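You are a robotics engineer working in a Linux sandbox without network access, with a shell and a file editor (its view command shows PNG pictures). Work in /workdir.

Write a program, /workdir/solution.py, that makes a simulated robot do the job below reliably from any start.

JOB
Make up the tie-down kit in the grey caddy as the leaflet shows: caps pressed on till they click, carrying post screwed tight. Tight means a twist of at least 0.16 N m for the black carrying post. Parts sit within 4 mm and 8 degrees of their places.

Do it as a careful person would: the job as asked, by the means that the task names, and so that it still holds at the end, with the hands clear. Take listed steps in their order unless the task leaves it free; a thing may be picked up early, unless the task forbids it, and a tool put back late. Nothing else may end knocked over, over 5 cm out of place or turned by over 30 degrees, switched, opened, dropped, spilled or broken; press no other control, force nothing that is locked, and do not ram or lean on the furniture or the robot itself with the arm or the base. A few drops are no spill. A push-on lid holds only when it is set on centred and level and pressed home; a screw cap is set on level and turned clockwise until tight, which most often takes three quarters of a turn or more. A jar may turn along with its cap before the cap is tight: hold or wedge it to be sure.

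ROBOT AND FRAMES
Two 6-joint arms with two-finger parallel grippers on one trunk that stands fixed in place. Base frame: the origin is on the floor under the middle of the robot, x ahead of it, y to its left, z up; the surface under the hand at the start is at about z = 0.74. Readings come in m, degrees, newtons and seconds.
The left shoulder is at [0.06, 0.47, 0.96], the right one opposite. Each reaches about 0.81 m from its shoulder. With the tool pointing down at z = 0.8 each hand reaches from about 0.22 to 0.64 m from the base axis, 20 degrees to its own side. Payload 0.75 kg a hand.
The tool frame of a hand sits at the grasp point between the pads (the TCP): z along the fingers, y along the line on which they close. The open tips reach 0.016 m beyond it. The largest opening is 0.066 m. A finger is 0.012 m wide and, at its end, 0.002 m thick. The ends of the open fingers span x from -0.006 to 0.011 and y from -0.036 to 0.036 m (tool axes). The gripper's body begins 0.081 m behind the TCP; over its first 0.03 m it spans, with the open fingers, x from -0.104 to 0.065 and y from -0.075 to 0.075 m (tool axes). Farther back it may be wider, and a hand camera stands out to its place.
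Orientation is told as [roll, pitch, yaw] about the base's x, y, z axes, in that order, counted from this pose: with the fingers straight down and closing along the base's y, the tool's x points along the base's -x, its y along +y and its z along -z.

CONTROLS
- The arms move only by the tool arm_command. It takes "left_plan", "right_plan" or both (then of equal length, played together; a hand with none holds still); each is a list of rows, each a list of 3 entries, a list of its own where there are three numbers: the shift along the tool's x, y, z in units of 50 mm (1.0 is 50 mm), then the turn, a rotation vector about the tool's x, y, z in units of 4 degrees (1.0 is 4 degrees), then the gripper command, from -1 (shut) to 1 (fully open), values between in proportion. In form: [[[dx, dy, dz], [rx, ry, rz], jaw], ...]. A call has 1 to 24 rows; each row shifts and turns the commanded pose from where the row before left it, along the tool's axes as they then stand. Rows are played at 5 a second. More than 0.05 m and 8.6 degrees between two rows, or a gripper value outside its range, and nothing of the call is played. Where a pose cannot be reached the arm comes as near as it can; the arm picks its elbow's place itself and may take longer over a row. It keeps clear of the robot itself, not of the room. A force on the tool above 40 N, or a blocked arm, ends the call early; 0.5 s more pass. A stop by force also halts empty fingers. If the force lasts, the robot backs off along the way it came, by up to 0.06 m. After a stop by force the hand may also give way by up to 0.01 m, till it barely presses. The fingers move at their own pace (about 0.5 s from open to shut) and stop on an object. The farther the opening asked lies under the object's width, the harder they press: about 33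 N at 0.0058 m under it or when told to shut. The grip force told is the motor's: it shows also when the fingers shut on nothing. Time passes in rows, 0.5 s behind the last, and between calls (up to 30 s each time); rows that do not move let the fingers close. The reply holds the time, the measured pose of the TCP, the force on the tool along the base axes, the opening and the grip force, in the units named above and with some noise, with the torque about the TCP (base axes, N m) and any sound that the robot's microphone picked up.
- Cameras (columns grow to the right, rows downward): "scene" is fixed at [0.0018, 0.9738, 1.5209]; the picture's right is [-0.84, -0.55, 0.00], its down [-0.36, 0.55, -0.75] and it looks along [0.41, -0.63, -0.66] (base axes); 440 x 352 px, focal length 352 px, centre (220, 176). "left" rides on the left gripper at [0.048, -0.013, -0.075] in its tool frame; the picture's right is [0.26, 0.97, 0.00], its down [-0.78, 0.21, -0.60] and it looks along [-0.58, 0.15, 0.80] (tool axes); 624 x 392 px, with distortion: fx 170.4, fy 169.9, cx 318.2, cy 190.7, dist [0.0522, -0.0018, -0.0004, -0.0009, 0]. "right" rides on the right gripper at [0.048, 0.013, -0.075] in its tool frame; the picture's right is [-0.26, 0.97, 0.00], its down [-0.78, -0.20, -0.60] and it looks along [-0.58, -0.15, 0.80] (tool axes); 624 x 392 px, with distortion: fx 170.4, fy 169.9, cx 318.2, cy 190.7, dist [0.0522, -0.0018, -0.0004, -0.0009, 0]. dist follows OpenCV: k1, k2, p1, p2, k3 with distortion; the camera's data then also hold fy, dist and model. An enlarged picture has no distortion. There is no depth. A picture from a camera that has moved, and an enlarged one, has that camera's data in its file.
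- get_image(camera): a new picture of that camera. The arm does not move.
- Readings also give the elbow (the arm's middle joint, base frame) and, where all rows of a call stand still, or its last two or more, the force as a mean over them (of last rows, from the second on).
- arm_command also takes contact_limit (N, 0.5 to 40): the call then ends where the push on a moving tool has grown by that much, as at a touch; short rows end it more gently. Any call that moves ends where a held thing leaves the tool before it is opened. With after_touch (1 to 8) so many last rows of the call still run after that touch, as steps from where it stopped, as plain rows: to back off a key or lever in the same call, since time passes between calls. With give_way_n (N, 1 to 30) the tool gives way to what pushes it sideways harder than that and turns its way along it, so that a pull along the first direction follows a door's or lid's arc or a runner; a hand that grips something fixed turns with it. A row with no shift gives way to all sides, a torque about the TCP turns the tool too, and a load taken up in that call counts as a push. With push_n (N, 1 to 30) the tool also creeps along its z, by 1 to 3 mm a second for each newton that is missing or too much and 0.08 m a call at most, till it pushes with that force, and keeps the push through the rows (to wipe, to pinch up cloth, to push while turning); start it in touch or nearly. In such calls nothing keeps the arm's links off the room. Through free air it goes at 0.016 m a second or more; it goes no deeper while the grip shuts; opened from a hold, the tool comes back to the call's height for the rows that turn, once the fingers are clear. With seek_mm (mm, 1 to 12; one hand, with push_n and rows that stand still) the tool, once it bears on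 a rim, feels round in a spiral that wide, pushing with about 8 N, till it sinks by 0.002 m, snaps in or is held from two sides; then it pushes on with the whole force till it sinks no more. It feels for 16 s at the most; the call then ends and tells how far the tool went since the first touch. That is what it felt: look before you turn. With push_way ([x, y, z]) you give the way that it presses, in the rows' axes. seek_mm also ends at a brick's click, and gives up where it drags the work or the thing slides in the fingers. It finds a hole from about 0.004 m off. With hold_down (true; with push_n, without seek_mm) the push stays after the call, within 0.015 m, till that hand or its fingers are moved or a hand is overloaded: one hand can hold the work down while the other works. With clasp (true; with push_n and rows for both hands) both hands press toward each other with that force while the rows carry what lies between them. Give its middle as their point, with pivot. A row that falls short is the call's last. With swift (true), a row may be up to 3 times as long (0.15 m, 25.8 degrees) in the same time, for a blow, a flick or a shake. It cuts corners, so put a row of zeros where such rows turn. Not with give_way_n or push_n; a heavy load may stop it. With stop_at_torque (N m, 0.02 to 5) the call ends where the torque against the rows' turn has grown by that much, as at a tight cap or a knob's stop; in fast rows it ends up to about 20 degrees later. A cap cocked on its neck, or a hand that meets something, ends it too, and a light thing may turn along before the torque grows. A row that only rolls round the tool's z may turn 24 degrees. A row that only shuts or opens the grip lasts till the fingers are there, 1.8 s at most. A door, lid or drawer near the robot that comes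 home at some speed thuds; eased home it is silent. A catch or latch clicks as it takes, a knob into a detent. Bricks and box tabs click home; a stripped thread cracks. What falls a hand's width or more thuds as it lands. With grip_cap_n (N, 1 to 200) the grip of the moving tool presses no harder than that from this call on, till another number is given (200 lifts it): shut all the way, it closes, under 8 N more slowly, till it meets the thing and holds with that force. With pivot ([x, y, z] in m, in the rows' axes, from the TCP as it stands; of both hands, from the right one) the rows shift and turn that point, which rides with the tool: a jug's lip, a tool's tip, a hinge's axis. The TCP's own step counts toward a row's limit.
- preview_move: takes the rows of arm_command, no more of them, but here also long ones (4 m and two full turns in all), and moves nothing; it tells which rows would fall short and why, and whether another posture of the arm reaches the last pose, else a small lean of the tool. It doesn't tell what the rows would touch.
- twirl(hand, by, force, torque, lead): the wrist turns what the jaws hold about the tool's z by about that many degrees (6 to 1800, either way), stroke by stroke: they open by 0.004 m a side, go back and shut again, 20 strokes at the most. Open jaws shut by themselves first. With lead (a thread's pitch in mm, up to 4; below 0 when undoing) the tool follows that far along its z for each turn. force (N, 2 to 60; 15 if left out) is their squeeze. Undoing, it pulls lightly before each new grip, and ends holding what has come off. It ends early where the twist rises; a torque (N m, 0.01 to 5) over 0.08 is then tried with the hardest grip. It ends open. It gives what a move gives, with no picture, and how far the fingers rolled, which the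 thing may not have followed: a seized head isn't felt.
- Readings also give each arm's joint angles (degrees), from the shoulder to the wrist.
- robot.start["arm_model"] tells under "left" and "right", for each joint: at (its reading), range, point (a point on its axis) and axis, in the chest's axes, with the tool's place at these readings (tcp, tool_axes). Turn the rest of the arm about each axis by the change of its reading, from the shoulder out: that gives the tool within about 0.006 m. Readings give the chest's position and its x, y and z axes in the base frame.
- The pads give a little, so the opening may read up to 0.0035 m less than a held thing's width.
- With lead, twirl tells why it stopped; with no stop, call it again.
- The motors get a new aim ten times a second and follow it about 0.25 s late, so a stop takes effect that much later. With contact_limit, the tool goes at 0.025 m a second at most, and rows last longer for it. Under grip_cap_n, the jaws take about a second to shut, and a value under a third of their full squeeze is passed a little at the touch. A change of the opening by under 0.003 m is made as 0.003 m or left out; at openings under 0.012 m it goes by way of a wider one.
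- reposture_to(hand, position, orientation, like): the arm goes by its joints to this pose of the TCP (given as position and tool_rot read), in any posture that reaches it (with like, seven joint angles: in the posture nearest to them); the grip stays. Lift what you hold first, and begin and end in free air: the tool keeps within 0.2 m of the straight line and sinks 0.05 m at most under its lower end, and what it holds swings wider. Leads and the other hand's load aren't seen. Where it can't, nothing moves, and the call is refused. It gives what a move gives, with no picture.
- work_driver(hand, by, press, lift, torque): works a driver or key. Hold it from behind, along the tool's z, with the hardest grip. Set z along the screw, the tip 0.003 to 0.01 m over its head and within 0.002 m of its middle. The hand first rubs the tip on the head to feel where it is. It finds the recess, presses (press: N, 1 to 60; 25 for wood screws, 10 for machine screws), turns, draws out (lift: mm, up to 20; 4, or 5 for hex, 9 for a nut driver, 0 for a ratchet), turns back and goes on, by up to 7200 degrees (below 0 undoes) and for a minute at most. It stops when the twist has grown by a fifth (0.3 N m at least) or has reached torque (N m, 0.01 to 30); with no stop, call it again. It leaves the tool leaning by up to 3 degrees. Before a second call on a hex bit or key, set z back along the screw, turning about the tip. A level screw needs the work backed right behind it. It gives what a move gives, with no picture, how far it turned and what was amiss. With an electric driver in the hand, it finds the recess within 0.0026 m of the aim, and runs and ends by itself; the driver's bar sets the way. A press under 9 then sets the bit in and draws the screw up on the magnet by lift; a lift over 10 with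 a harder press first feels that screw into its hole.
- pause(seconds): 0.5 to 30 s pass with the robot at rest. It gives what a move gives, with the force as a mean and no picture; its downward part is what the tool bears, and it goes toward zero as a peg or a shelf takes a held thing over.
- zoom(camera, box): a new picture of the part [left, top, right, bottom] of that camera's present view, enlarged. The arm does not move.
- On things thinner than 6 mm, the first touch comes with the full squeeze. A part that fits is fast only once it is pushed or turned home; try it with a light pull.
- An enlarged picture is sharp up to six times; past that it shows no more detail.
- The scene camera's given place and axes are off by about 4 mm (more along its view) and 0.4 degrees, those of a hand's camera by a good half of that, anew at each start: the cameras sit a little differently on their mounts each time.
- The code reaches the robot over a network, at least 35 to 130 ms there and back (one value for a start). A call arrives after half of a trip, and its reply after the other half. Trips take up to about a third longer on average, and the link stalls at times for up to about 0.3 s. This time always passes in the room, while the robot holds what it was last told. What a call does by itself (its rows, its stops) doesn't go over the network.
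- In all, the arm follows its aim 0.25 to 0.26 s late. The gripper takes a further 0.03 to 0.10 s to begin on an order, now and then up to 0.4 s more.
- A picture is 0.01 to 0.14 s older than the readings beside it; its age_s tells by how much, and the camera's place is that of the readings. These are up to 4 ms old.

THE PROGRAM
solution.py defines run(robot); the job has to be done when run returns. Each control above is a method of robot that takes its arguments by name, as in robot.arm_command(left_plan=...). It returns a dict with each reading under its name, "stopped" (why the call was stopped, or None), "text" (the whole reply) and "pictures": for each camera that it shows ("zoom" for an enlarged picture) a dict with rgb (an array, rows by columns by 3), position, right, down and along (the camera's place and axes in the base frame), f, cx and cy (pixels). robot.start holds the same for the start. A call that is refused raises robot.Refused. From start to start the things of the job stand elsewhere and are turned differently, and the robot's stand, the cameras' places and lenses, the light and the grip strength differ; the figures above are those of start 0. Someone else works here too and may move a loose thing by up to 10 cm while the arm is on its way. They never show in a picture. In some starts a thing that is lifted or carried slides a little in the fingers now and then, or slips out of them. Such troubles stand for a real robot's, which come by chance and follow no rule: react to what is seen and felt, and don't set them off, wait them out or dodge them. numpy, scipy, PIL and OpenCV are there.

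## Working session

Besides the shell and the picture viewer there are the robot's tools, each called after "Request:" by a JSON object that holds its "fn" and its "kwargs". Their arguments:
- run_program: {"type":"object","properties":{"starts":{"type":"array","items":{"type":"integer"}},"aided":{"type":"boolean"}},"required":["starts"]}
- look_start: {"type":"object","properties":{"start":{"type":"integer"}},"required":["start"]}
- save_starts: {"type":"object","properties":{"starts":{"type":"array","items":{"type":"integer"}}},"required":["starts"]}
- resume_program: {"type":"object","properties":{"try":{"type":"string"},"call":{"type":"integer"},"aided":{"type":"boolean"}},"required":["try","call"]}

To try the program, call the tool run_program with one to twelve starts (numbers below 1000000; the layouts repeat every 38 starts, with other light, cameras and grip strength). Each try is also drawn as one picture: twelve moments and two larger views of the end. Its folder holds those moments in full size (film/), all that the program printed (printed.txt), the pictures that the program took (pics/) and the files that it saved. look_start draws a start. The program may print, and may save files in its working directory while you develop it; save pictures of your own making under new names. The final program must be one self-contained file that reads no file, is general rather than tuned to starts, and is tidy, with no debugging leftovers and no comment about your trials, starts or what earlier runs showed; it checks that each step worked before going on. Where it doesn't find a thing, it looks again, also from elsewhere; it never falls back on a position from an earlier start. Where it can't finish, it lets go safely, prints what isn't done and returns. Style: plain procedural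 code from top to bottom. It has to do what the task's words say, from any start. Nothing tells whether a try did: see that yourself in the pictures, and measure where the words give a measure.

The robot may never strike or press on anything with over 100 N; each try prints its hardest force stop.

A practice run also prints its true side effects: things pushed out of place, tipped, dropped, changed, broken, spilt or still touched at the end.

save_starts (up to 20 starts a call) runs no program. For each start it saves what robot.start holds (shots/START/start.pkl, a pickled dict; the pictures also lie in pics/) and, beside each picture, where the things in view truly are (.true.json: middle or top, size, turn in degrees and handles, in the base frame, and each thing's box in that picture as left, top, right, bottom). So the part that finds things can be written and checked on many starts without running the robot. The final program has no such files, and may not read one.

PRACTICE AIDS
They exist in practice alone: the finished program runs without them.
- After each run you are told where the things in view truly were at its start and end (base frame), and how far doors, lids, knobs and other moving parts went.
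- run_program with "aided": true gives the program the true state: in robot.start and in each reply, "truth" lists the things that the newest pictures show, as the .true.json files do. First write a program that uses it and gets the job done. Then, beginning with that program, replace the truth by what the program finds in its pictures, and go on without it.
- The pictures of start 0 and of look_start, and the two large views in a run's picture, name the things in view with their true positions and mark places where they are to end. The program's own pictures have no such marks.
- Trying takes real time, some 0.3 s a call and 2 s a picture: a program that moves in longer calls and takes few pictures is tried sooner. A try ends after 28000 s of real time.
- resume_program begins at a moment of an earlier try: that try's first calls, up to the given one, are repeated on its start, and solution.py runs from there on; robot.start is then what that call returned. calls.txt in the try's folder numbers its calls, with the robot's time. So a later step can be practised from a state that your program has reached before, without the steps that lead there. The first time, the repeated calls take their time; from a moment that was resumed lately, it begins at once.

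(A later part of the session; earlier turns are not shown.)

```bash
cd /workdir; sed -n 200,510p src/50_see.py
```

```text
                              borderType=cv2.BORDER_CONSTANT)
        best = max(best, (scores.max(), *PLACES.reshape(-1, 2)[scores.argmax()], yaw))
    _, x, y, yaw = best
    pose = flat(x, y, TABLE, yaw)
    views = sorted(pics, key=lambda pic: -share_in_view(pic, pose))[:4]
    sightings = [(pic, *sight_caddy(pic, pose, True)) for pic in views if share_in_view(pic, pose) > 0.35]
    if not seated and sum(right_way_round(pic, T) for pic, T, _, _ in sightings) < 0:
        yaw += np.pi
        sightings = [(pic, *sight_caddy(pic, flat(x, y, TABLE, yaw), True)) for pic, _, _, _ in sightings]
    enough = max([0.45] + [found - 0.2 for _, _, found, _ in sightings])
    good = [sighting for sighting in sightings if sighting[2] > enough]
    if good:
        cell["state"][30:] = x, y, yaw
        doubt_caddy(40, 10)
    return any([learn(pic, T, info) for pic, T, _, info in good])


# ---------------------------------------------------------------- loose parts

def centre(kind, pose):
    return apply(pose, MIDDLES[kind])


def grounded(kind, pose):
    """A pose shifted so that the part's middle is over the origin and its lowest point at z = 0."""
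    return shift(*-centre(kind, pose)[:2], -apply(pose, POINTS[kind])[:, 2].min()) @ pose


@cache
def lying(kind):
    """The poses in which a part may stand ready on a floor."""
    return [grounded(kind, spin(2, yaw * DEG) @ rest) for rest in RESTS[kind]
            for yaw in range(0, 180 if kind == "buckle" else 360, 360 if kind in ROUND + ("post",) and rest[2, 2] > 0.9 else 10)]


@cache
def tumbled(kind):
    """Poses turned every way, about 15 degrees apart; guards and coils are the same upside down."""
    return [grounded(kind, spin(2, yaw * DEG) @ spin(0, lean * DEG) @ spin(2, 2 * np.pi * way / ways))
            for lean in range(0, 91 if kind in ("guard", "blue", "yellow") else 181, 15) for yaw in range(0, 360, 15)
            for ways in [1 if kind in ROUND + ("post",) else round(23 * np.sin(lean * DEG)) + 1] for way in range(ways)]


def lean_of(kind, poses):
    """The angle by which a part is tipped from the way it should lie."""
    lean = np.arccos(np.clip(poses[..., 2, 2], -1, 1))
    if kind == "post":
        return np.minimum(lean, np.abs(lean - np.pi / 2))
    return np.minimum(lean, np.pi - lean) if kind in ("guard", "blue", "yellow") else lean


def set_aside_known(pic, stray=None):
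    """Marks what the fingers and the caddy hide as no evidence. The kind of a stray may lie in the caddy or on its like."""
    things = in_caddy(caddy_pose())
    if stray:
        things = [(kind, pose) for kind, pose in things if alike(kind, stray)] + [("fittings", caddy_pose())] * (stray in PLAIN)
    pic.update(clear=hidden(pic, things + [("caddy", caddy_pose())] * (not stray)) == 0, shared=0.4 * bool(stray))


def alike(kind, other):
    return kind == other or kind in PLAIN and other in PLAIN


def match(pic, place, kind, poses, reach=20):
    """Lays a part's outline, for each of these poses on the table under a place, best on the colours near that place.

    Returns the scores, and for each pose the line of sight on which the place would then lie.
    """
    C = camera(pic)
    ahead = (place - C[:3, 3]) / norm(place - C[:3, 3])
    V = C @ nudge(np.r_[0, 0, 0, Rotation.align_vectors([C[:3, :3].T @ ahead], [[0, 0, 1]])[0].as_rotvec()])
    narrow = {"f": norm(place - C[:3, 3]) / (1.5 * MM), "cx": 45, "cy": 45}
    points = apply(V, rays(narrow, np.indices((90 + 2 * reach,) * 2)[::-1].transpose(1, 2, 0) - reach))
    kind = "lever" if kind == "buckle" and over_caddy(place, 0.02) else kind
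    own = lifted(pic, colours(pic)[kind] * np.maximum(pic["clear"], pic["shared"]), points)
    beside = lifted(pic, colours(pic)[kind] & pic["clear"], points)
    if kind in PLAIN and not over_caddy(place, 0.02):
        beside = lifted(pic, ~colours(pic)["mat"] & pic["clear"], points)
    if kind == "buckle":
        own = own - 0.4 * lifted(pic, colours(pic)["black"] & pic["clear"], points)
    scores, sights = [], []
    for pose in poses:
        body = paint(narrow, np.zeros((90, 90), np.uint8), SOLIDS[kind], inv(V) @ shift(*place[:2], TABLE) @ pose)
        rim = grown(body, 4) - grown(body, 1)
        fits = (cv2.matchTemplate(own, body / np.float32(body.sum() + 1e-6), cv2.TM_CCORR)
                - cv2.matchTemplate(beside, rim / np.float32(rim.sum() + 1e-6), cv2.TM_CCORR))
        scores.append(fits.max())
        sights.append(np.unravel_index(fits.argmax(), fits.shape)[::-1])
    return np.array(scores), rays(narrow, np.array(sights) - reach + 44.5) @ V[:3, :3].T


def recognise(pic, place, kinds, poses=None, reach=20):
    """The best score, kind and pose for what lies near a place of the table."""
    lens, found = camera(pic)[:3, 3], []
    for kind in kinds:
        scores, sights = match(pic, place, kind, poses or lying(kind), reach)
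        best = scores.argmax()
        x, y, _ = lens + sights[best] * (place[2] - lens[2]) / sights[best, 2]
        found.append((scores[best], kind, shift(x, y, TABLE) @ (poses or lying(kind))[best]))
    return max(found, key=lambda result: result[0])


def recheck(pic, part, reach):
    """Matches a part again as it lies; returns the score and the pose."""
    place = centre(part["kind"], part["pose"])
    return recognise(pic, place, [part["kind"]], [shift(*-place[:2], -TABLE) @ part["pose"]], reach)[::2]


def grain(pic, place):
    """The size of a pixel at a place."""
    sight = place - camera(pic)[:3, 3]
    depth = max(sight @ camera(pic)[:3, 2], 0.01)
    return depth / pic["f"] * np.sqrt(depth / norm(sight))


def patches(pic, kind, known):
    """The places on the table of patches in a kind's colour that the known parts don't explain."""
    rest = colours(pic)[kind] & pic["clear"] & (hidden(pic, [(part["kind"], part["pose"]) for part in known]) == 0)
    rest = cv2.morphologyEx(rest.astype(np.uint8), cv2.MORPH_OPEN, np.ones((2, 2), np.uint8))
    found = [(stats[4], on_table(pic, middle, 0.012)) for stats, middle in zip(*cv2.connectedComponentsWithStats(rest)[2:])]
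    return [place for area, place in found[1:]
            if 2e-4 < area * grain(pic, place) ** 2 < 8e-3 and grain(pic, place) < 0.003 and map_value("table", place)]


def gap_between(part, other):
    return norm(centre(part["kind"], part["pose"]) - centre(other["kind"], other["pose"]))


def parts_in(pic):
    """The loose parts that a picture seems to show on the table."""
    found = []
    for kinds in (["hook"], ["blue"], ["yellow"], ["cap"], PLAIN, PLAIN):
        for place in patches(pic, kinds[0], found):
            score, kind, pose = recognise(pic, place, kinds)
            part = {"kind": kind, "pose": pose, "score": score, "stray": False}
            if score > 0.5 and all(gap_between(part, other) > 0.02 for other in found):
                found.append(part)
    return found


def misses(kind, place):
    """The poses near a place in which a part of this kind was reached for in vain."""
    return [part["pose"] for part in cell["misses"] if part["kind"] == kind and norm(centre(kind, part["pose"]) - place) < 0.03]


def support(part, pics):
    """How well the pictures that show a part's place agree with it, the nearer ones first."""
    place, weights, scores = centre(part["kind"], part["pose"]), [0.02], [part["score"]]
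    for pic in pics:
        shown = lifted(pic, pic["clear"], apply(part["pose"], POINTS[part["kind"]])[None]).mean()
        if shown > 0.85 and grain(pic, place) < 0.003:
            weights.append((0.3 / norm(place - camera(pic)[:3, 3])) ** 4)
            scores.append(recheck(pic, part, 7)[0])
    return np.average(scores, weights=weights) * 0.8 ** len(misses(part["kind"], place))


def overlap(part, other):
    """Whether two parts of much the same colour can't both be where they seem to be."""
    if not alike(part["kind"], other["kind"]):
        return False
    hulls = [cv2.convexHull(apply(p["pose"], POINTS[p["kind"]])[:, :2].astype(np.float32) / MM) for p in (part, other)]
    shared = cv2.intersectConvexConvex(*hulls)[0] / min(map(cv2.contourArea, hulls))
    return shared > 0.3 or gap_between(part, other) < 0.04


def missing(kind):
    """How many parts of a kind are neither in the caddy, nor in a hand, nor known to lie somewhere."""
    known = [part["kind"] for part in loose] + [arms[hand]["load"]["kind"] for hand in HANDS if arms[hand]["load"]]
    return sum(wanted == kind for wanted, _ in SEATS[len(seated):]) - known.count(kind)


def forget(part):
    loose[:] = [other for other in loose if other is not part]


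def note_parts(pics):
    """Renews the list of loose parts with what these pictures show; it holds no more of a kind than the kit needs."""
    for pic in pics:
        set_aside_known(pic)
    candidates = [part for pic in pics for part in parts_in(pic)] + loose
    for part in candidates:
        part["score"] = support(part, pics)
    loose.clear()
    for part in sorted(candidates, key=lambda part: -part["score"]):
        if part["score"] > 0.35 and missing(part["kind"]) > 0 and not any(overlap(part, other) for other in loose):
            loose.append(part)


def tumbled_at(pics, place, kind, before):
    """The score and the pose of a part that lies any way up near a place; before is its pose when last seen."""
    poses = np.array(tumbled(kind))
    axes, propped = poses[:, :3, 2], over_caddy(place, 0.035) or any(apart(shift(*place), part["pose"]) < 0.06 for part in loose)
    prior = 0.02 * axes @ before[:3, 2] - 3 * placed(poses, MIDDLES[kind][None])[:, 0, 2]
    prior -= prior.max() + 0.12 * (np.abs(np.abs(axes[:, 2]) - 0.5) < 0.49) * (not propped)
    prior -= 0.06 * sum(np.abs(axes @ pose[:3, 2]) > 0.9 for pose in misses(kind, place))
    likely = np.argsort(-match(pics[0], place, kind, poses)[0] - prior)[:250]
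    scores, sights = map(np.array, zip(*[match(pic, place, kind, poses[likely]) for pic in pics]))
    best = (scores.mean(0) + prior[likely]).argmax()
    across = [np.eye(3) - np.outer(sight, sight) / (sight @ sight) for sight in sights[:, best]]
    lenses = [camera(pic)[:3, 3] for pic in pics]
    meet = np.linalg.solve(sum(across) + 0.001 * np.eye(3), sum(map(np.dot, across, lenses)) + 0.001 * place)
    floor = FLOOR * MM * over_caddy(meet, -0.005)
    height = meet[2] - place[2] if meet[2] - place[2] > floor + 6 * MM else floor
    scatter = max(norm(A @ (meet - lens)) for A, lens in zip(across, lenses))
    return scores[:, best].mean() - 10 * scatter, shift(*meet[:2], TABLE + height) @ poses[likely[best]]


def find_stray(pics, kind, before):
    """Searches for a part that may have fallen, also in the caddy, and adds it to the loose parts."""
    found, tried = [], []
    for pic in pics:
        set_aside_known(pic, kind)
    places = [place for pic in pics for place in patches(pic, "lever" if kind == "buckle" else kind, loose)]
    for place in sorted(places, key=lambda place: norm(place - before[:3, 3])):
        views = [pic for pic in pics if lifted(pic, hidden(pic) == 0, place + ring(0, 0, 0, 15)[None]).mean() > 0.8]
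        if len(tried) < 5 and len(views) > 1 and all(norm(place - other) > 0.03 for other in tried):
            tried.append(place)
            score, pose = tumbled_at(sorted(views, key=lambda pic: grain(pic, place))[:3], place, kind, before)
            score -= 0.15 * (not map_value("was bare", centre(kind, pose)))
            ready = np.sin(lean_of(kind, pose)) < 0.3 and not over_caddy(centre(kind, pose), 0.012)
            part = {"kind": kind, "pose": laid_flat(kind, pose) if ready else pose, "score": score, "stray": not ready}
            if score > 0.45 and all(gap_between(part, other) > 0.02 for other in loose if alike(kind, other["kind"])):
                found.append(part)
    if found and missing(kind) > 0:
        loose.append(max(found, key=lambda part: part["score"]))


def slot_ahead(pic, T):
    """Above 0 where a buckle fitted at T lies the right way round: its slot's end differs in colour from the lever."""
    ends = []
    for y in (0, 15, -15):
        points = np.array([[(x, y + along, 12) for x in range(-8, 9, 2)] for along in range(-4, 5)]) * MM
        r, g, b = np.log(sample(pic["smooth"], pixels(pic, apply(T, points))).reshape(-1, 3).T + 8)
        ends.append(np.stack([3 * (r - g), 3 * (b - g), g], 1))
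    lever = np.median(ends[0], 0)
    return norm(ends[1] - lever, axis=1).mean() - norm(ends[2] - lever, axis=1).mean()


def fit_buckle(pic, near, cover, sigma):
    """Fits a buckle on the mat, turned any way, by its outline, its bright bars and its dark lever."""
    shifts, fits = grid(1.5 * MM, *[(near[:3, axis], -0.012, 0.012) for axis in (0, 1)]), []
    for start in scan(pic, "buckle top", near @ spin(2, np.arange(0, 360, 10) * DEG), shifts, cover, 2.0)[:4]:
        for way in fit(pic, "buckle top", start, cover, sigma, (6, 4, 2.5))[0] @ spin(2, np.array([0, np.pi])):
            T, found, _ = fit(pic, "buckle", way, cover, sigma / [2, 2, 1, 1, 1, 2], (4, 2.5, 2))
            others = sum(fit(pic, kind, T, cover, spread(0.7, 0.5), (3, 2))[1] for kind in ("buckle top", "lever"))
            fits.append((found + others + 0.3 * slot_ahead(pic, T), T, found))
    return max(fits, key=lambda result: result[0])[1:]


def laid_flat(kind, pose):
    """The nearest pose in which the part rests on the table."""
    rest = max(RESTS[kind], key=lambda rest: rest[2, :3] @ pose[2, :3])
    turn = (pose @ inv(rest))[:2, :2]
    level = flat(0, 0, TABLE, np.arctan2(turn[1, 0] - turn[0, 1], turn[0, 0] + turn[1, 1])) @ rest
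    return shift(*(centre(kind, pose) - centre(kind, level))[:2], 0) @ level


def shows_underside(pic, kind, T):
    """Whether a cap fitted at T shows its hole, or a buckle a bright plate instead of its dark lever."""
    spots = {"cap": (ring(0, 0, 14.5, 2, 8), ring(0, 0, 14.5, 9, 16)),
             "buckle": (ring(0, -3, 12.5, 6, 12), np.vstack([rect(0, 0, 13.7, 15.1, y) for y in (3, 9, 15)]))}[kind]
    inner, outer = (np.median(sample(pic["smooth"], pixels(pic, apply(T, points))[None]).sum(-1)) for points in spots)
    return (inner < 0.72 * outer) == (kind == "cap")


def inspect(hand, part):
    """A loose part's pose as this hand finds it in a close picture; None if it isn't where it was."""
    pic = look(hand, centre(part["kind"], part["pose"]), 1.9)
    set_aside_known(pic, part["stray"] and part["kind"])
    if part["stray"]:
        score, part["pose"] = recheck(pic, part, 10)
        return part["pose"] if score > 0.35 else None
    kind = "guard top" if part["kind"] == "guard" else part["kind"]
    poses = lying(part["kind"]) + [grounded(kind, pose @ FLIPS[kind]) for pose in lying("hook") if kind == "hook"]
    place = centre(kind, part["pose"])
    score, _, pose = recognise(pic, place, [kind], poses)
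    if score > 0.2 and norm(centre(kind, pose) - place) > 0.02:
        place = centre(kind, pose)
        score, _, pose = recognise(pic, place, [kind], poses)
    if score < 0.35 or kind in PLAIN and score < recognise(pic, place, PLAIN)[0] - 0.08:
        return None
    view, cover = inv(camera(pic)), hidden(pic)
    sigma = np.r_[5 * MM, 5 * MM, 1.5 * MM, 0.5 * DEG, 0.5 * DEG, 8 * DEG]
    if kind == "buckle":
        T, found = fit_buckle(pic, view @ pose, cover, sigma)
    else:
        fits = [fit(pic, kind, view @ start, cover, sigma, (10, 7, 4, 2.5, 2), inv(start) @ shift(*centre(kind, start)))
                for start in pose @ spin(2, np.array([0, 15, 30] if kind == "post" else [0]) * DEG)]
        T, found, _ = max(fits, key=lambda result: result[1])
    if kind in ("buckle", "cap") and kind in cell["fallen"] and score > 0.55 and shows_underside(pic, kind, T):
        T, found = T @ FLIPS[kind], max(found, score)
    pose = camera(pic) @ T
    stray = pose[2, 2] < -0.5
    part.update(pose=pose if stray else laid_flat(kind, pose), score=max(score, found), stray=stray)
    above = (centre(kind, pose) - centre(kind, part["pose"]))[2]
    return raised(part["pose"], above) if found > (0.5 if kind == "cap" else 0.25) and score + found > 0.9 else None


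def map_value(name, points):
    index = np.clip(np.round((points[..., :2] - ORIGIN) / GRID).astype(int), 0, np.array(PLACES.shape[:2]) - 1)
    return cell[name][index[..., 0], index[..., 1]]


def map_table(pics):
    """The table is the hull of the bare mat; what stands on it, or beyond it, is in the hands' way."""
    bare = cv2.morphologyEx((mat_votes(pics)[1] > 0.8).astype(np.uint8), cv2.MORPH_OPEN, np.ones((3, 3), np.uint8))
    _, labels, stats, _ = cv2.connectedComponentsWithStats(bare)
    cell["bare"] = (stats[labels, 4] > 300) & (labels > 0)
    hull = cv2.convexHull(cv2.findNonZero(cell["bare"].astype(np.uint8)))
    cell["table"] = cv2.fillConvexPoly(np.zeros_like(bare), hull, 1)
```

```bash
cd /workdir; cat src/60_plan.py src/70_do.py
```

```text
# ---------------------------------------------------------------- room for the hands, and the choice of grasps

PINCH = np.array([3, 0, 12]) * MM
TIP = np.array([[-4, 0, 16], [10, 0, 16]]) * MM
TILTS = (0, 10, 20, 28, 35, 42, 49, 56)
STEEP = TILTS[3:]
BLOCKED = 100.0


def grasps(x, y, z, toe, yaws, width, cost=0.0, tilts=TILTS, final=True):
    """Ways to pinch a point of a part, with the fingertips no lower than toe; the tool leans about the closing line.

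    A grasp that isn't final only serves to bring the part to a better place on the table.
    """
    found = []
    for yaw in yaws:
        for tilt in sorted({sign * tilt for tilt in tilts for sign in (-1, 1)}):
            G = flat(x * MM, y * MM, z * MM, yaw * DEG) @ spin(1, tilt * DEG) @ DOWN @ shift(*-PINCH)
            G = raised(G, max(0, toe * MM - apply(G, TIP)[:, 2].min()))
            found.append({"pose": G, "width": width * MM, "cost": cost, "final": final, "play": (2.5 if width < 10 else 4.5) * MM})
    return found


GRASPS = {
    "buckle": (grasps(0, 11, 7, 2.5, (90, -90), 34) + grasps(0, -5, 7, 2.5, (90, -90), 34, 1.0)
               + grasps(12, 0, 6, 2, (0, 180), 46, 2.0) + grasps(-12, 0, 6, 2, (0, 180), 46, 2.0)
               + grasps(0, 0, 7, 2.5, (65, 115, -65, -115), 38, 8.0, STEEP, False)),
    "hook": (grasps(-5, -4.2, 4, 0.7, (-28, 152), 8) + grasps(-11, -1, 4, 0.7, (-28, 152), 8, 0.1)
             + grasps(25.5, 0, 4, 0.7, (0, 180, 18, 198), 44, 1.2) + grasps(-34, 0, 4, 0.7, (15, 195, 45, 225), 28, 1.8)
             + [grasp for a in (-20, 10, 35) for grasp in grasps(25.5 + 18 * np.cos(a * DEG), 18 * np.sin(a * DEG), 4, 0.7,
                                                                 (a + 90, a - 90), 8.5, 3.0, STEEP, False)]),
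    "blue": grasps(0, 0, 11, 5, (0,), 54),
    "yellow": grasps(0, 0, 11, 5, (0,), 54),
    "cap": grasps(0, 0, 7, 2.5, (0,), 30),
    "guard": (grasps(-4, 19, 33, 26, (180,), 4) + grasps(19, -4, 33, 26, (-90,), 4)
              + grasps(-4, 19, 33, 26, (0,), 4, 1.2) + grasps(19, -4, 33, 26, (90,), 4, 1.2)
              + grasps(-4, 19, 33, 26, (155, 205, 25, -25), 6, 8.0, STEEP, False)
              + grasps(19, -4, 33, 26, (-65, -115, 65, 115), 6, 8.0, STEEP, False)),
    "post": (grasps(-3, 0, 87, 0, (0,), 39.5, 0.0, (0,))
             + grasps(0, 0, 90, 0, (0,), 39.5, 0.0, (20, 30, 38, 45, 52, 60, 75, 90, 105, 120, 135), False)),
    "caddy": [grasp for side in (-1, 1) for along in np.linspace(-1, 1, 9)
              for grasp in grasps(105 * along, 98 * side, 18, 11, (0, 180), 4, 0.0, TILTS[:5])
              + grasps(158 * side, 48 * along, 18, 11, (90, -90), 4, 0.0, TILTS[:5])],
}
TURNS = {kind: spin(2, np.arange(0, 360, 15 if kind in ROUND + ("post",) else 360) * DEG) for kind in GRASPS}


def wide_gap(width):
    return np.minimum(OPEN, width + 13 * MM)


def easy_gap(width):
    return np.maximum(width + 5 * MM, 14 * MM)


def hand_outline():
    """Points on the underside of a shut hand, in the tool frame, and which way each moves as the fingers open."""
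    fingers = [(x, side * y, 16 - back, side)
               for back in (0, 4, 8, 13, 19, 26, 34, 43, 58, 84) for side in (-1, 1)
               for x in np.linspace(max(-22, -4 - 0.31 * back), min(27, 10 + 0.25 * back), 4)
               for y in (min(0.09 * back, 5), min(27, 2 + 0.43 * back))]
    body = [(x, y, z, 0) for x0, x1, half, z in ((-22, 22, 75, -81), (35, 65, 28, -74), (-104, -40, 36, -100), (-104, -104, 36, -150))
            for x in np.linspace(x0, x1, 5) for y in np.linspace(-half, half, half // 6)]
    points = np.unique(np.array(fingers + body), axis=0)
    return points[:, :3] * MM, points[:, 3:] * [0, 0.5, 0]


HAND_POINTS, OPENING = hand_outline()


def draw_heights(skip=None):
    """Maps, to the millimetre, how high the known things stand, and how deep each place lies in unknown ground."""
    caddy = caddy_pose()
    pieces = [(apply(pose, solid), 1) for kind, pose in [("caddy", caddy)] + in_caddy(caddy) for solid in SOLIDS[kind]]
    pieces += [(apply(part["pose"], POINTS[part["kind"]]), 7) for part in loose if part is not skip]
    heights = np.zeros((1000, 2000), np.float32)
    for points, margin in sorted(pieces, key=lambda piece: piece[0][:, 2].max()):
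        hull = cv2.convexHull(np.round((points[:, :2] - ORIGIN) / MM)[:, ::-1].astype(np.int32))
        cv2.fillConvexPoly(heights, hull, points[:, 2].max() - TABLE)
        cv2.polylines(heights, [hull], True, points[:, 2].max() - TABLE, margin)
    heights[:180] = 0.115
    cell["heights"] = heights
    cell["near"] = cv2.dilate(heights, cv2.getStructuringElement(cv2.MORPH_ELLIPSE, (9, 9)))
    cell["unknown"] = cv2.distanceTransform((~cell["bare"]).astype(np.uint8), cv2.DIST_L2, 3) * GRID
    unseen = np.kron(cell["unknown"] > 0.01, np.ones((4, 4), np.float32))
    cell["around"] = cv2.dilate(np.maximum(heights, 0.05 * unseen), np.ones((37, 37), np.uint8))


def height_at(name, points):
    index = np.clip(np.round((points[..., :2] - ORIGIN) / MM).astype(int), 0, [999, 1999])
    return cell[name][index[..., 0], index[..., 1]]


def overhang(X):
    """A cost for reaching over ground that was never seen bare; the robot's own side of the table is known."""
    depth = map_value("unknown", X) * (X[..., 0] > 0.24)
    slack = np.clip((X[..., 2] - TABLE - 0.07) * 0.3, 0, None) + 0.005
    return (np.clip(depth - slack, 0, None).max(-1) / 0.02) ** 1.5


def nearness(X):
    """A cost for a hand whose outline X comes near things; BLOCKED where it would touch them."""
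    body = HAND_POINTS[:, 2] < -0.05
    over = X[..., 2] - TABLE - body * 0.006
    return (BLOCKED * (over < height_at("heights", X) - 0.0005).any(-1)
            + np.minimum((over < height_at("near", X) - 0.003).sum(-1) * 0.2, 1.5)
            + 0.5 * (over < height_at("around", X) + 0.005)[:, body].any(-1) + overhang(X))


def costs(hand, poses, gap):
    """How awkward it is to have the tool in each of these poses, with the fingers so far apart."""
    ok = (np.abs(poses[..., 2, 1]) < 0.12) & (poses[..., 2, 2] < -0.25)
    q = joints_for(hand, poses[ok])
    room = np.minimum(leeway(q), leeway(joints_for(hand, raised(poses[ok], 0.04))))
    ok[ok] = room > 0
    q, room, poses, gaps = q[room > 0], room[room > 0], poses[ok], np.broadcast_to(gap, ok.shape)[ok]
    near = [nearness(placed(poses[n:n + 300], HAND_POINTS + OPENING * gaps[n:n + 300, None, None]))
            for n in range(0, len(poses) + 1, 300)]
    result = np.full(ok.shape, BLOCKED)
    result[ok] = (np.concatenate(near) + (np.arccos(np.clip(-poses[:, 2, 2], -1, 1)) / (35 * DEG)) ** 2
                  + np.clip(1 - room / (20 * DEG), 0, 1) ** 2 * 1.5 + 0.05 * q[:, 5] ** 2)
    return result


def lookout(tools):
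    """Where a hand looks from before it grasps."""
    return raised(tools @ shift(0, 0, -0.03), 0.018)


def poised(hand, tools):
    """Whether the hand stands about at the lookout of each of these grasps."""
    D = inv(tool(hand)) @ lookout(tools)
    return (norm(D[..., :3, 3], axis=-1) < 0.025) & (np.trace(D, axis1=-2, axis2=-1) > 2 + 2 * np.cos(25 * DEG))


def grasp_costs(kind, poses, gap, detour=0.0):
    """The costs by pose of the part, hand, grasp and turn of a round part; detour is that of a hand that isn't poised."""
    held, width, cost = (np.array([[grasp[key]] for grasp in GRASPS[kind]]) for key in ("pose", "width", "cost"))
    tools = np.array(poses)[:, None, None] @ TURNS[kind] @ held
    return np.stack([costs(hand, tools, gap(width)) + cost / 2 + detour * ~poised(hand, tools) for hand in HANDS], 1)


def chosen(kind, cost):
    """The hand and the grasp for the least of the costs by hand, grasp and turn."""
    h, g, t = np.unravel_index(cost.argmin(), cost.shape)
    return HANDS[h], dict(GRASPS[kind][g], pose=TURNS[kind][t] @ GRASPS[kind][g]["pose"])


def free_spots():
    """Bare places of the table where a part may be set down in between: in the reach of both hands, and of each alone."""
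    taken = ~cell["bare"] | (cell["near"][::4, ::4] > 0)
    room = cv2.distanceTransform((~taken).astype(np.uint8), cv2.DIST_L2, 5) * GRID
    free, spots = (room > 0.052) & (PLACES[..., 0] < 0.62), []
    for near in [(0.3, 0.0)] * 9 + [(0.4, 0.45), (0.4, 0.2), (0.4, -0.25)] * 3:
        if free.any():
            worth = np.minimum(room, 0.085) - 0.15 * norm(PLACES - near, axis=2) + free
            spots.append(PLACES.reshape(-1, 2)[worth.argmax()])
            free &= norm(PLACES - spots[-1], axis=2) > 0.05 + 0.15 * abs(spots[-1][1])
    return spots


def best_stop(kind, holds, near):
    """Lays a part on the bare table as upright as may be. Each way to hold it is a cost, a hand and a grasp.

    Returns the best way with its whole cost, and the part's pose on the table.
    """
    tilts = np.arange(-72, 73, 3) * DEG
    tools = spin(1, tilts) @ DOWN
    lowest, ways = placed(tools, HAND_POINTS)[..., 2].min(1), []
    for cost, hand, grasp in holds:
        poses = tools @ inv(grasp["pose"])
        lean = lean_of(kind, poses) / DEG
        guess = cost + np.where(lean < TIPPING[kind], lean / 8, 14 + lean / 10)
        for n in np.flatnonzero(placed(poses, POINTS[kind])[..., 2].min(1) < lowest + 2 * MM):
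            ways.append((guess[n] + (tilts[n] / (35 * DEG)) ** 2, guess[n], hand, grasp, poses[n]))
    turns = np.array([flat(x, y, TABLE, yaw) for x, y in free_spots() for yaw in np.arange(0, 360, 30) * DEG])
    best = (BLOCKED, HANDS[0], None, None)
    for _, cost, hand, grasp, pose in sorted(ways, key=lambda way: way[0])[:60 * bool(len(turns))]:
        stops = turns @ grounded(kind, pose)
        total = cost + costs(hand, raised(stops @ grasp["pose"], 2 * MM), easy_gap(grasp["width"]))
        total += 3 * norm(stops[:, :2, 3] - near[:2], axis=1)
        if total.min() < best[0]:
            best = (total.min(), hand, grasp, stops[total.argmin()])
    return best


def plan_rescue(part, detour):
    """As plan, for a part that lies tipped, in the caddy or far off: it is pinched across any line that is about level."""
    kind, pose = part["kind"], part["pose"]
    slides = np.array([(0, 0, 0)] + [(-10, 0, -5), (10, 0, -5)] * (kind == "guard")) * MM
    lines = [(apply(turn @ grasp["pose"], PINCH + slide), (turn @ grasp["pose"])[:3, 1], grasp["width"], grasp["cost"] + slide.any())
             for grasp in GRASPS[kind] if grasp["pose"][2, 2] < -0.999 for turn in TURNS[kind][:12] for slide in slides]
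    if kind != "post":
        lines += [(point * [1, 1, 0] + MIDDLES[kind] * [0, 0, 1], np.eye(3)[2], 2 * MIDDLES[kind][2], 2.0) for point, *_ in lines[:1]]
    floor, found = FLOOR * over_caddy(centre(kind, pose), -0.005), []
    for point, way, width, cost in lines:
        x, y, z = apply(raised(pose, -TABLE), point) / MM
        way = pose[:3, :3] @ way
        for skew in (0, -15, 15, -30, 30) * int(abs(way[2]) < 0.55):
            yaw = np.arctan2(way[1], way[0]) / DEG + skew
            found += grasps(x, y, z - 1, floor + 0.7, (yaw - 90, yaw + 90), width / MM + 3 + 10 * abs(way[2]) + abs(skew) / 10,
                            cost + 6 * abs(way[2]) + abs(skew) / 4, TILTS + (63,))
    tools = raised(np.array([grasp["pose"] for grasp in found]).reshape(-1, 4, 4), TABLE)
    gaps = wide_gap(np.array([grasp["width"] for grasp in found]))
    holds = [(cost + grasp["cost"], hand, dict(grasp, pose=inv(pose) @ T, play=0.03)) for hand in HANDS
             for cost, grasp, T in zip(costs(hand, tools, gaps) + detour * ~poised(hand, tools), found, tools) if cost < BLOCKED]
    return best_stop(kind, sorted(holds, key=lambda hold: hold[0])[:300], pose[:3, 3])


def plan(part, seat, detour=0.0):
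    """The next leg of a part's way to its seat: the cost of the whole way, the hand, the tool's pose on the part
    and the part's pose on the table at the end of this leg (None where it goes straight to its seat)."""
    kind = part["kind"]
    draw_heights(skip=part)
    if part["stray"]:
        return plan_rescue(part, detour)
    take = grasp_costs(kind, [part["pose"]], wide_gap, detour)[0]
    finish = grasp_costs(kind, [caddy_pose() @ seat], easy_gap)[0].min(-1)
    finish[:, [not grasp["final"] for grasp in GRASPS[kind]]] = BLOCKED
    onward, stop = finish, None
    if (take.min(-1) + finish).min() > 3:
        yaws = np.arange(0, 360, 360 if kind in ROUND else 20) * DEG
        stops = [flat(x, y, TABLE, yaw) @ rest for x, y in free_spots() for rest in RESTS[kind]
                 for yaw in (yaws[:1] if kind == "post" and rest[2, 2] > 0.9 else yaws)]
        if stops:
            there = grasp_costs(kind, stops, wide_gap).min(-1)
            via = np.full_like(finish, BLOCKED)
            for _ in range(2):
                ways = there + (there + np.minimum(finish, via)).min((1, 2), keepdims=True) + 2.5
                via = ways.min(0)
            if (take.min(-1) + via).min() < (take.min(-1) + finish).min():
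                onward, stop = via, ways.argmin(0)
    total = take + onward[..., None]
    if total.min() >= BLOCKED:
        return plan_rescue(part, detour)
    return total.min(), *chosen(kind, total), None if stop is None else stops[stop.flat[total.min(-1).argmin()]]

# ---------------------------------------------------------------- getting about and looking round

VIEWS = {"left": ((-20, 0.3, -15, 0), (10, 0.3, -15, 0), (10, 0.3, -15, 45), (10, 0.3, 0, 30), (0, 0.4, 10, 0),
                  (0, 0.55, 20, 0), (-15, 0.55, 20, 0), (-60, 0.55, 20, -90), (-45, 0.4, 10, 0)),
         "right": ((-20, 0.3, -15, 0), (-30, 0.3, -15, -45), (-45, 0.3, -15, -45), (-60, 0.5, 15, 45),
                   (-50, 0.55, 20, 0), (-40, 0.5, 15, 45), (-35, 0.5, 15, 0))}


def posture(hand, outward, radius, tilt, turn=0, z=1.0):
    """A pose of the tool in its arm's plane; the angles are in degrees."""
    x, y, _ = shoulder(hand)
    return (flat(x, y, z, outward * SIDE[hand] * DEG) @ shift(radius, 0, 0)
            @ spin(1, -tilt * DEG) @ DOWN @ spin(2, turn * DEG))


def swing(hand, goal, gap=None):
    """Goes by the joints to a pose high above the table, from another one."""
    arms[hand]["parked"] = False
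    follow(hand, sweep(hand, arms[hand]["q"], joints_for(hand, goal)), gap)


def routes(hand, start, goal):
    """Ways between two poses of the tool: by the joints, or turning about one axis either way round; also bent aside."""
    t = np.linspace(0, 1, 41)[:, None]
    a, b = (within_limits(joints_for(hand, T)) for T in (start, goal))
    ways = [true_tool(hand, a + (b - a) * t)]
    turn = Rotation.from_matrix(goal[:3, :3] @ start[:3, :3].T).as_rotvec()
    for whole in (turn, turn * (1 - 2 * np.pi / (norm(turn) + 1e-9))):
        ways.append(start + (goal - start) * t[..., None])
        ways[-1][:, :3, :3] = Rotation.from_rotvec(whole * t).as_matrix() @ start[:3, :3]
    for aside in np.vstack([np.zeros(3), ring(0, 0, 0, 70, 8), ring(0, 0, 0, 140, 8)]):
        for way in ways:
            poses = way.copy()
            poses[:, :3, 3] += aside * np.sin(np.pi * t)
            yield poses


def travel(hand, goal, gap=None):
    """Takes the hand to a pose, over all that stands in the way. A load is carried slowly, level and low."""
    arm, start = arms[hand], tool(hand)
    load, points = arm["load"], HAND_POINTS + OPENING * max(arm["gap"], gap or 0)
    if load:
        points = np.vstack([points, apply(load["held"], POINTS[load["kind"]][::len(POINTS[load["kind"]]) // 40 + 1])])
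    margin, step, slope = (0.014, 0.022, 1.0) if load else (0.03, 0.035, 0.6)
    best = (np.inf,)
    for poses in routes(hand, start, goal):
        X = placed(poses, points)
        lift = (TABLE + height_at("around", X) + margin - X[..., 2]).max(1)
        needed = poses[:, 2, 3] + (lift if load else np.maximum(lift, 0))
        needed[[0, -1]] = np.maximum(needed, poses[:, 2, 3])[[0, -1]]
        way = np.cumsum(np.r_[0, norm(np.diff(X[..., :2], axis=0), axis=2).mean(1)])
        poses[:, 2, 3] = (needed - slope * np.clip(np.abs(way - way[:, None]) - 0.01, 0, None)).max(1)
        wanted = joints_for(hand, poses)
        q = within_limits(wanted)
        X = placed(true_tool(hand, q), points)
        rows = np.maximum(norm(np.diff(poses[:, :3, 3], axis=0), axis=1) / step, np.abs(np.diff(q, axis=0)).max(1) / (7.5 * DEG))
        risk = 1 + 8 * overhang(X)
        if load:
            carried = poses @ load["held"]
            risk += ((X[..., 2].min(1) - TABLE) / 0.03 + 1.5 * over_caddy(carried[:, :3, 3], 0.02)
                     + lean_of(load["kind"], carried) / (20 * DEG))
        cost = (rows @ risk[1:] + 500 * (X[..., 2] - TABLE < height_at("around", X) + margin / 2).any(1).sum()
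                + 300 * np.abs(q - wanted).max() + 1000 * (rows.max() > 4))
        if cost < best[0]:
            best = cost, poses, q, np.cumsum(np.r_[0, rows + 1e-6])
    _, poses, q, run = best
    across = list(np.stack([np.interp(eased(run[-1]) * run[-1], run, angles) for angles in q.T], 1))
    up, down = (line(hand, A, B, step) if norm(A - B) > 2 * MM else [] for A, B in ((start, poses[0]), (poses[-1], goal)))
    arm["parked"] = False
    follow(hand, up + across + down, gap)
    resync(hand, arm["aim"])


def park(hand):
    if not arms[hand]["parked"]:
        (travel if "heights" in cell else swing)(hand, posture(hand, -5, 0.25, 0, 0, 1.03))
        arms[hand]["parked"] = True


def clear_way_for(hand):
    park(HANDS[1 - HANDS.index(hand)])


def look_round(hand):
    """Wide pictures from high above this hand's half of the table."""
    clear_way_for(hand)
    pics = []
    for view in VIEWS[hand]:
        (travel if "heights" in cell else swing)(hand, posture(hand, *view), OPEN)
        stay(hand)
        pics.append(look(hand))
        if "mat" not in arms[hand]:
            arms[hand]["tips"].append(look(hand, tool(hand)[:3, 3], 2.2))
    if "mat" not in arms[hand]:
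        arms[hand]["mat"] = mat_colour(pics)
        calibrate_fingers(arms[hand]["tips"])
    return pics


def learn_from(pic):
    """Learns from a picture that should show the caddy; returns whether it shows that the caddy isn't there."""
    if share_in_view(pic, caddy_pose()) < 0.3:
        return False
    T, found, info = sight_caddy(pic, caddy_pose(), True)
    return not (found > 0.55 and learn(pic, T, info))


def calibrate(hand):
    """Looks at the caddy from postures like those of the work, to learn how far off this arm's readings are."""
    clear_way_for(hand)
    for aside, short, tilt, turn in ((0, 0.1, 0, 0), (8, 0.04, 0, 60), (-8, 0.04, 0, -60), (0, 0.12, 30, 0), (0, 0.16, 15, 0)):
        middle = caddy_pose()[:3, 3]
        x, y = middle[:2] - shoulder(hand)[:2]
        outward = (np.arctan2(y, x) / DEG - aside) * SIDE[hand]
        radius = min(np.hypot(x, y) - short, 0.52 + 0.004 * tilt)
        goal = posture(hand, outward, radius, tilt, turn, np.clip(0.71 + 0.75 * (np.hypot(x, y) - radius), 0.88, 1.0))
        if costs(hand, goal[None], OPEN)[0] < 5:
            travel(hand, goal)
            stay(hand)
            if learn_from(look(hand, middle, 1.3)) and learn_from(look(hand)):
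                find_caddy(hand)


def survey():
    """Finds the caddy, the loose parts and the bare table."""
    pics = look_round("right") + look_round("left")
    if not locate_caddy(pics):
        raise Trouble("the caddy wasn't found")
    for pic in pics:
        learn_from(pic)
    for hand in HANDS:
        if not arms[hand].get("calibrated"):
            map_table(pics)
            draw_heights()
            calibrate(hand)
            arms[hand]["calibrated"] = True
    map_table(pics)
    loose.clear()
    note_parts(pics)
    for kind, pose in [("caddy", caddy_pose())] + [(part["kind"], part["pose"]) for part in loose]:
        clear_ground(kind, pose)
    cell["was bare"] = cell["bare"] | cell.get("was bare", False)
    return pics


def clear_ground(kind, pose):
    """Ground that a known thing covers or hides isn't unknown."""
    hull = cv2.convexHull(np.round((apply(pose, POINTS[kind])[:, :2] - ORIGIN) / GRID)[:, ::-1].astype(np.int32))
    cell["bare"] |= (grown(cv2.fillConvexPoly(np.zeros_like(cell["table"]), hull, 1), 5) & cell["table"]) > 0


def look_near(hand, place, count=3):
    """Wide pictures from above a place of the table: the clearest view first, and then from well apart."""
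    clear_way_for(hand)
    arm = arms[hand]
    x, y = place[:2] - shoulder(hand)[:2]
    far = np.hypot(x, y)
    views = np.array([posture(hand, (np.arctan2(y, x) + aside / far) / DEG * SIDE[hand], np.clip(far - short, 0.22, 0.56),
                              np.clip((far - 0.45) * 100, 0, 25), turn, 0.92)
                      for short in (0.12, 0.04, -0.03, -0.09) for aside in (-0.07, 0, 0.07) for turn in (-45, 0, 45)])
    worth = -np.minimum(costs(hand, views, OPEN), 20) - 3 * norm(views[:, :2, 3] - place[:2], axis=1)
    round_about = place + np.vstack([ring(0, 0, 0, r) for r in (10, 30, 60, 100)])[None]
    for n, q in enumerate(joints_for(hand, views)):
        view = dict(arm["lens"], hand=hand, q=q, gap=arm["gap"] if arm["load"] else OPEN, load=arm["load"])
        worth[n] += 8 * lifted(view, hidden(view) == 0, round_about).mean()
    pics = []
    for _ in range(count):
        view = views[worth.argmax()]
        travel(hand, view, None if arm["load"] else OPEN)
        stay(hand)
        pics.append(look(hand))
        worth -= 30 * np.clip(0.12 - norm(views[:, :2, 3] - view[:2, 3], axis=1), 0, None)
    return pics


def find_caddy(hand):
    """Finds the caddy again after it has been moved."""
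    before = caddy_pose()
    if not locate_caddy(look_near(hand, before[:3, 3])):
        raise Trouble("the caddy wasn't found")
    clear_ground("caddy", caddy_pose())
    draw_heights()
```

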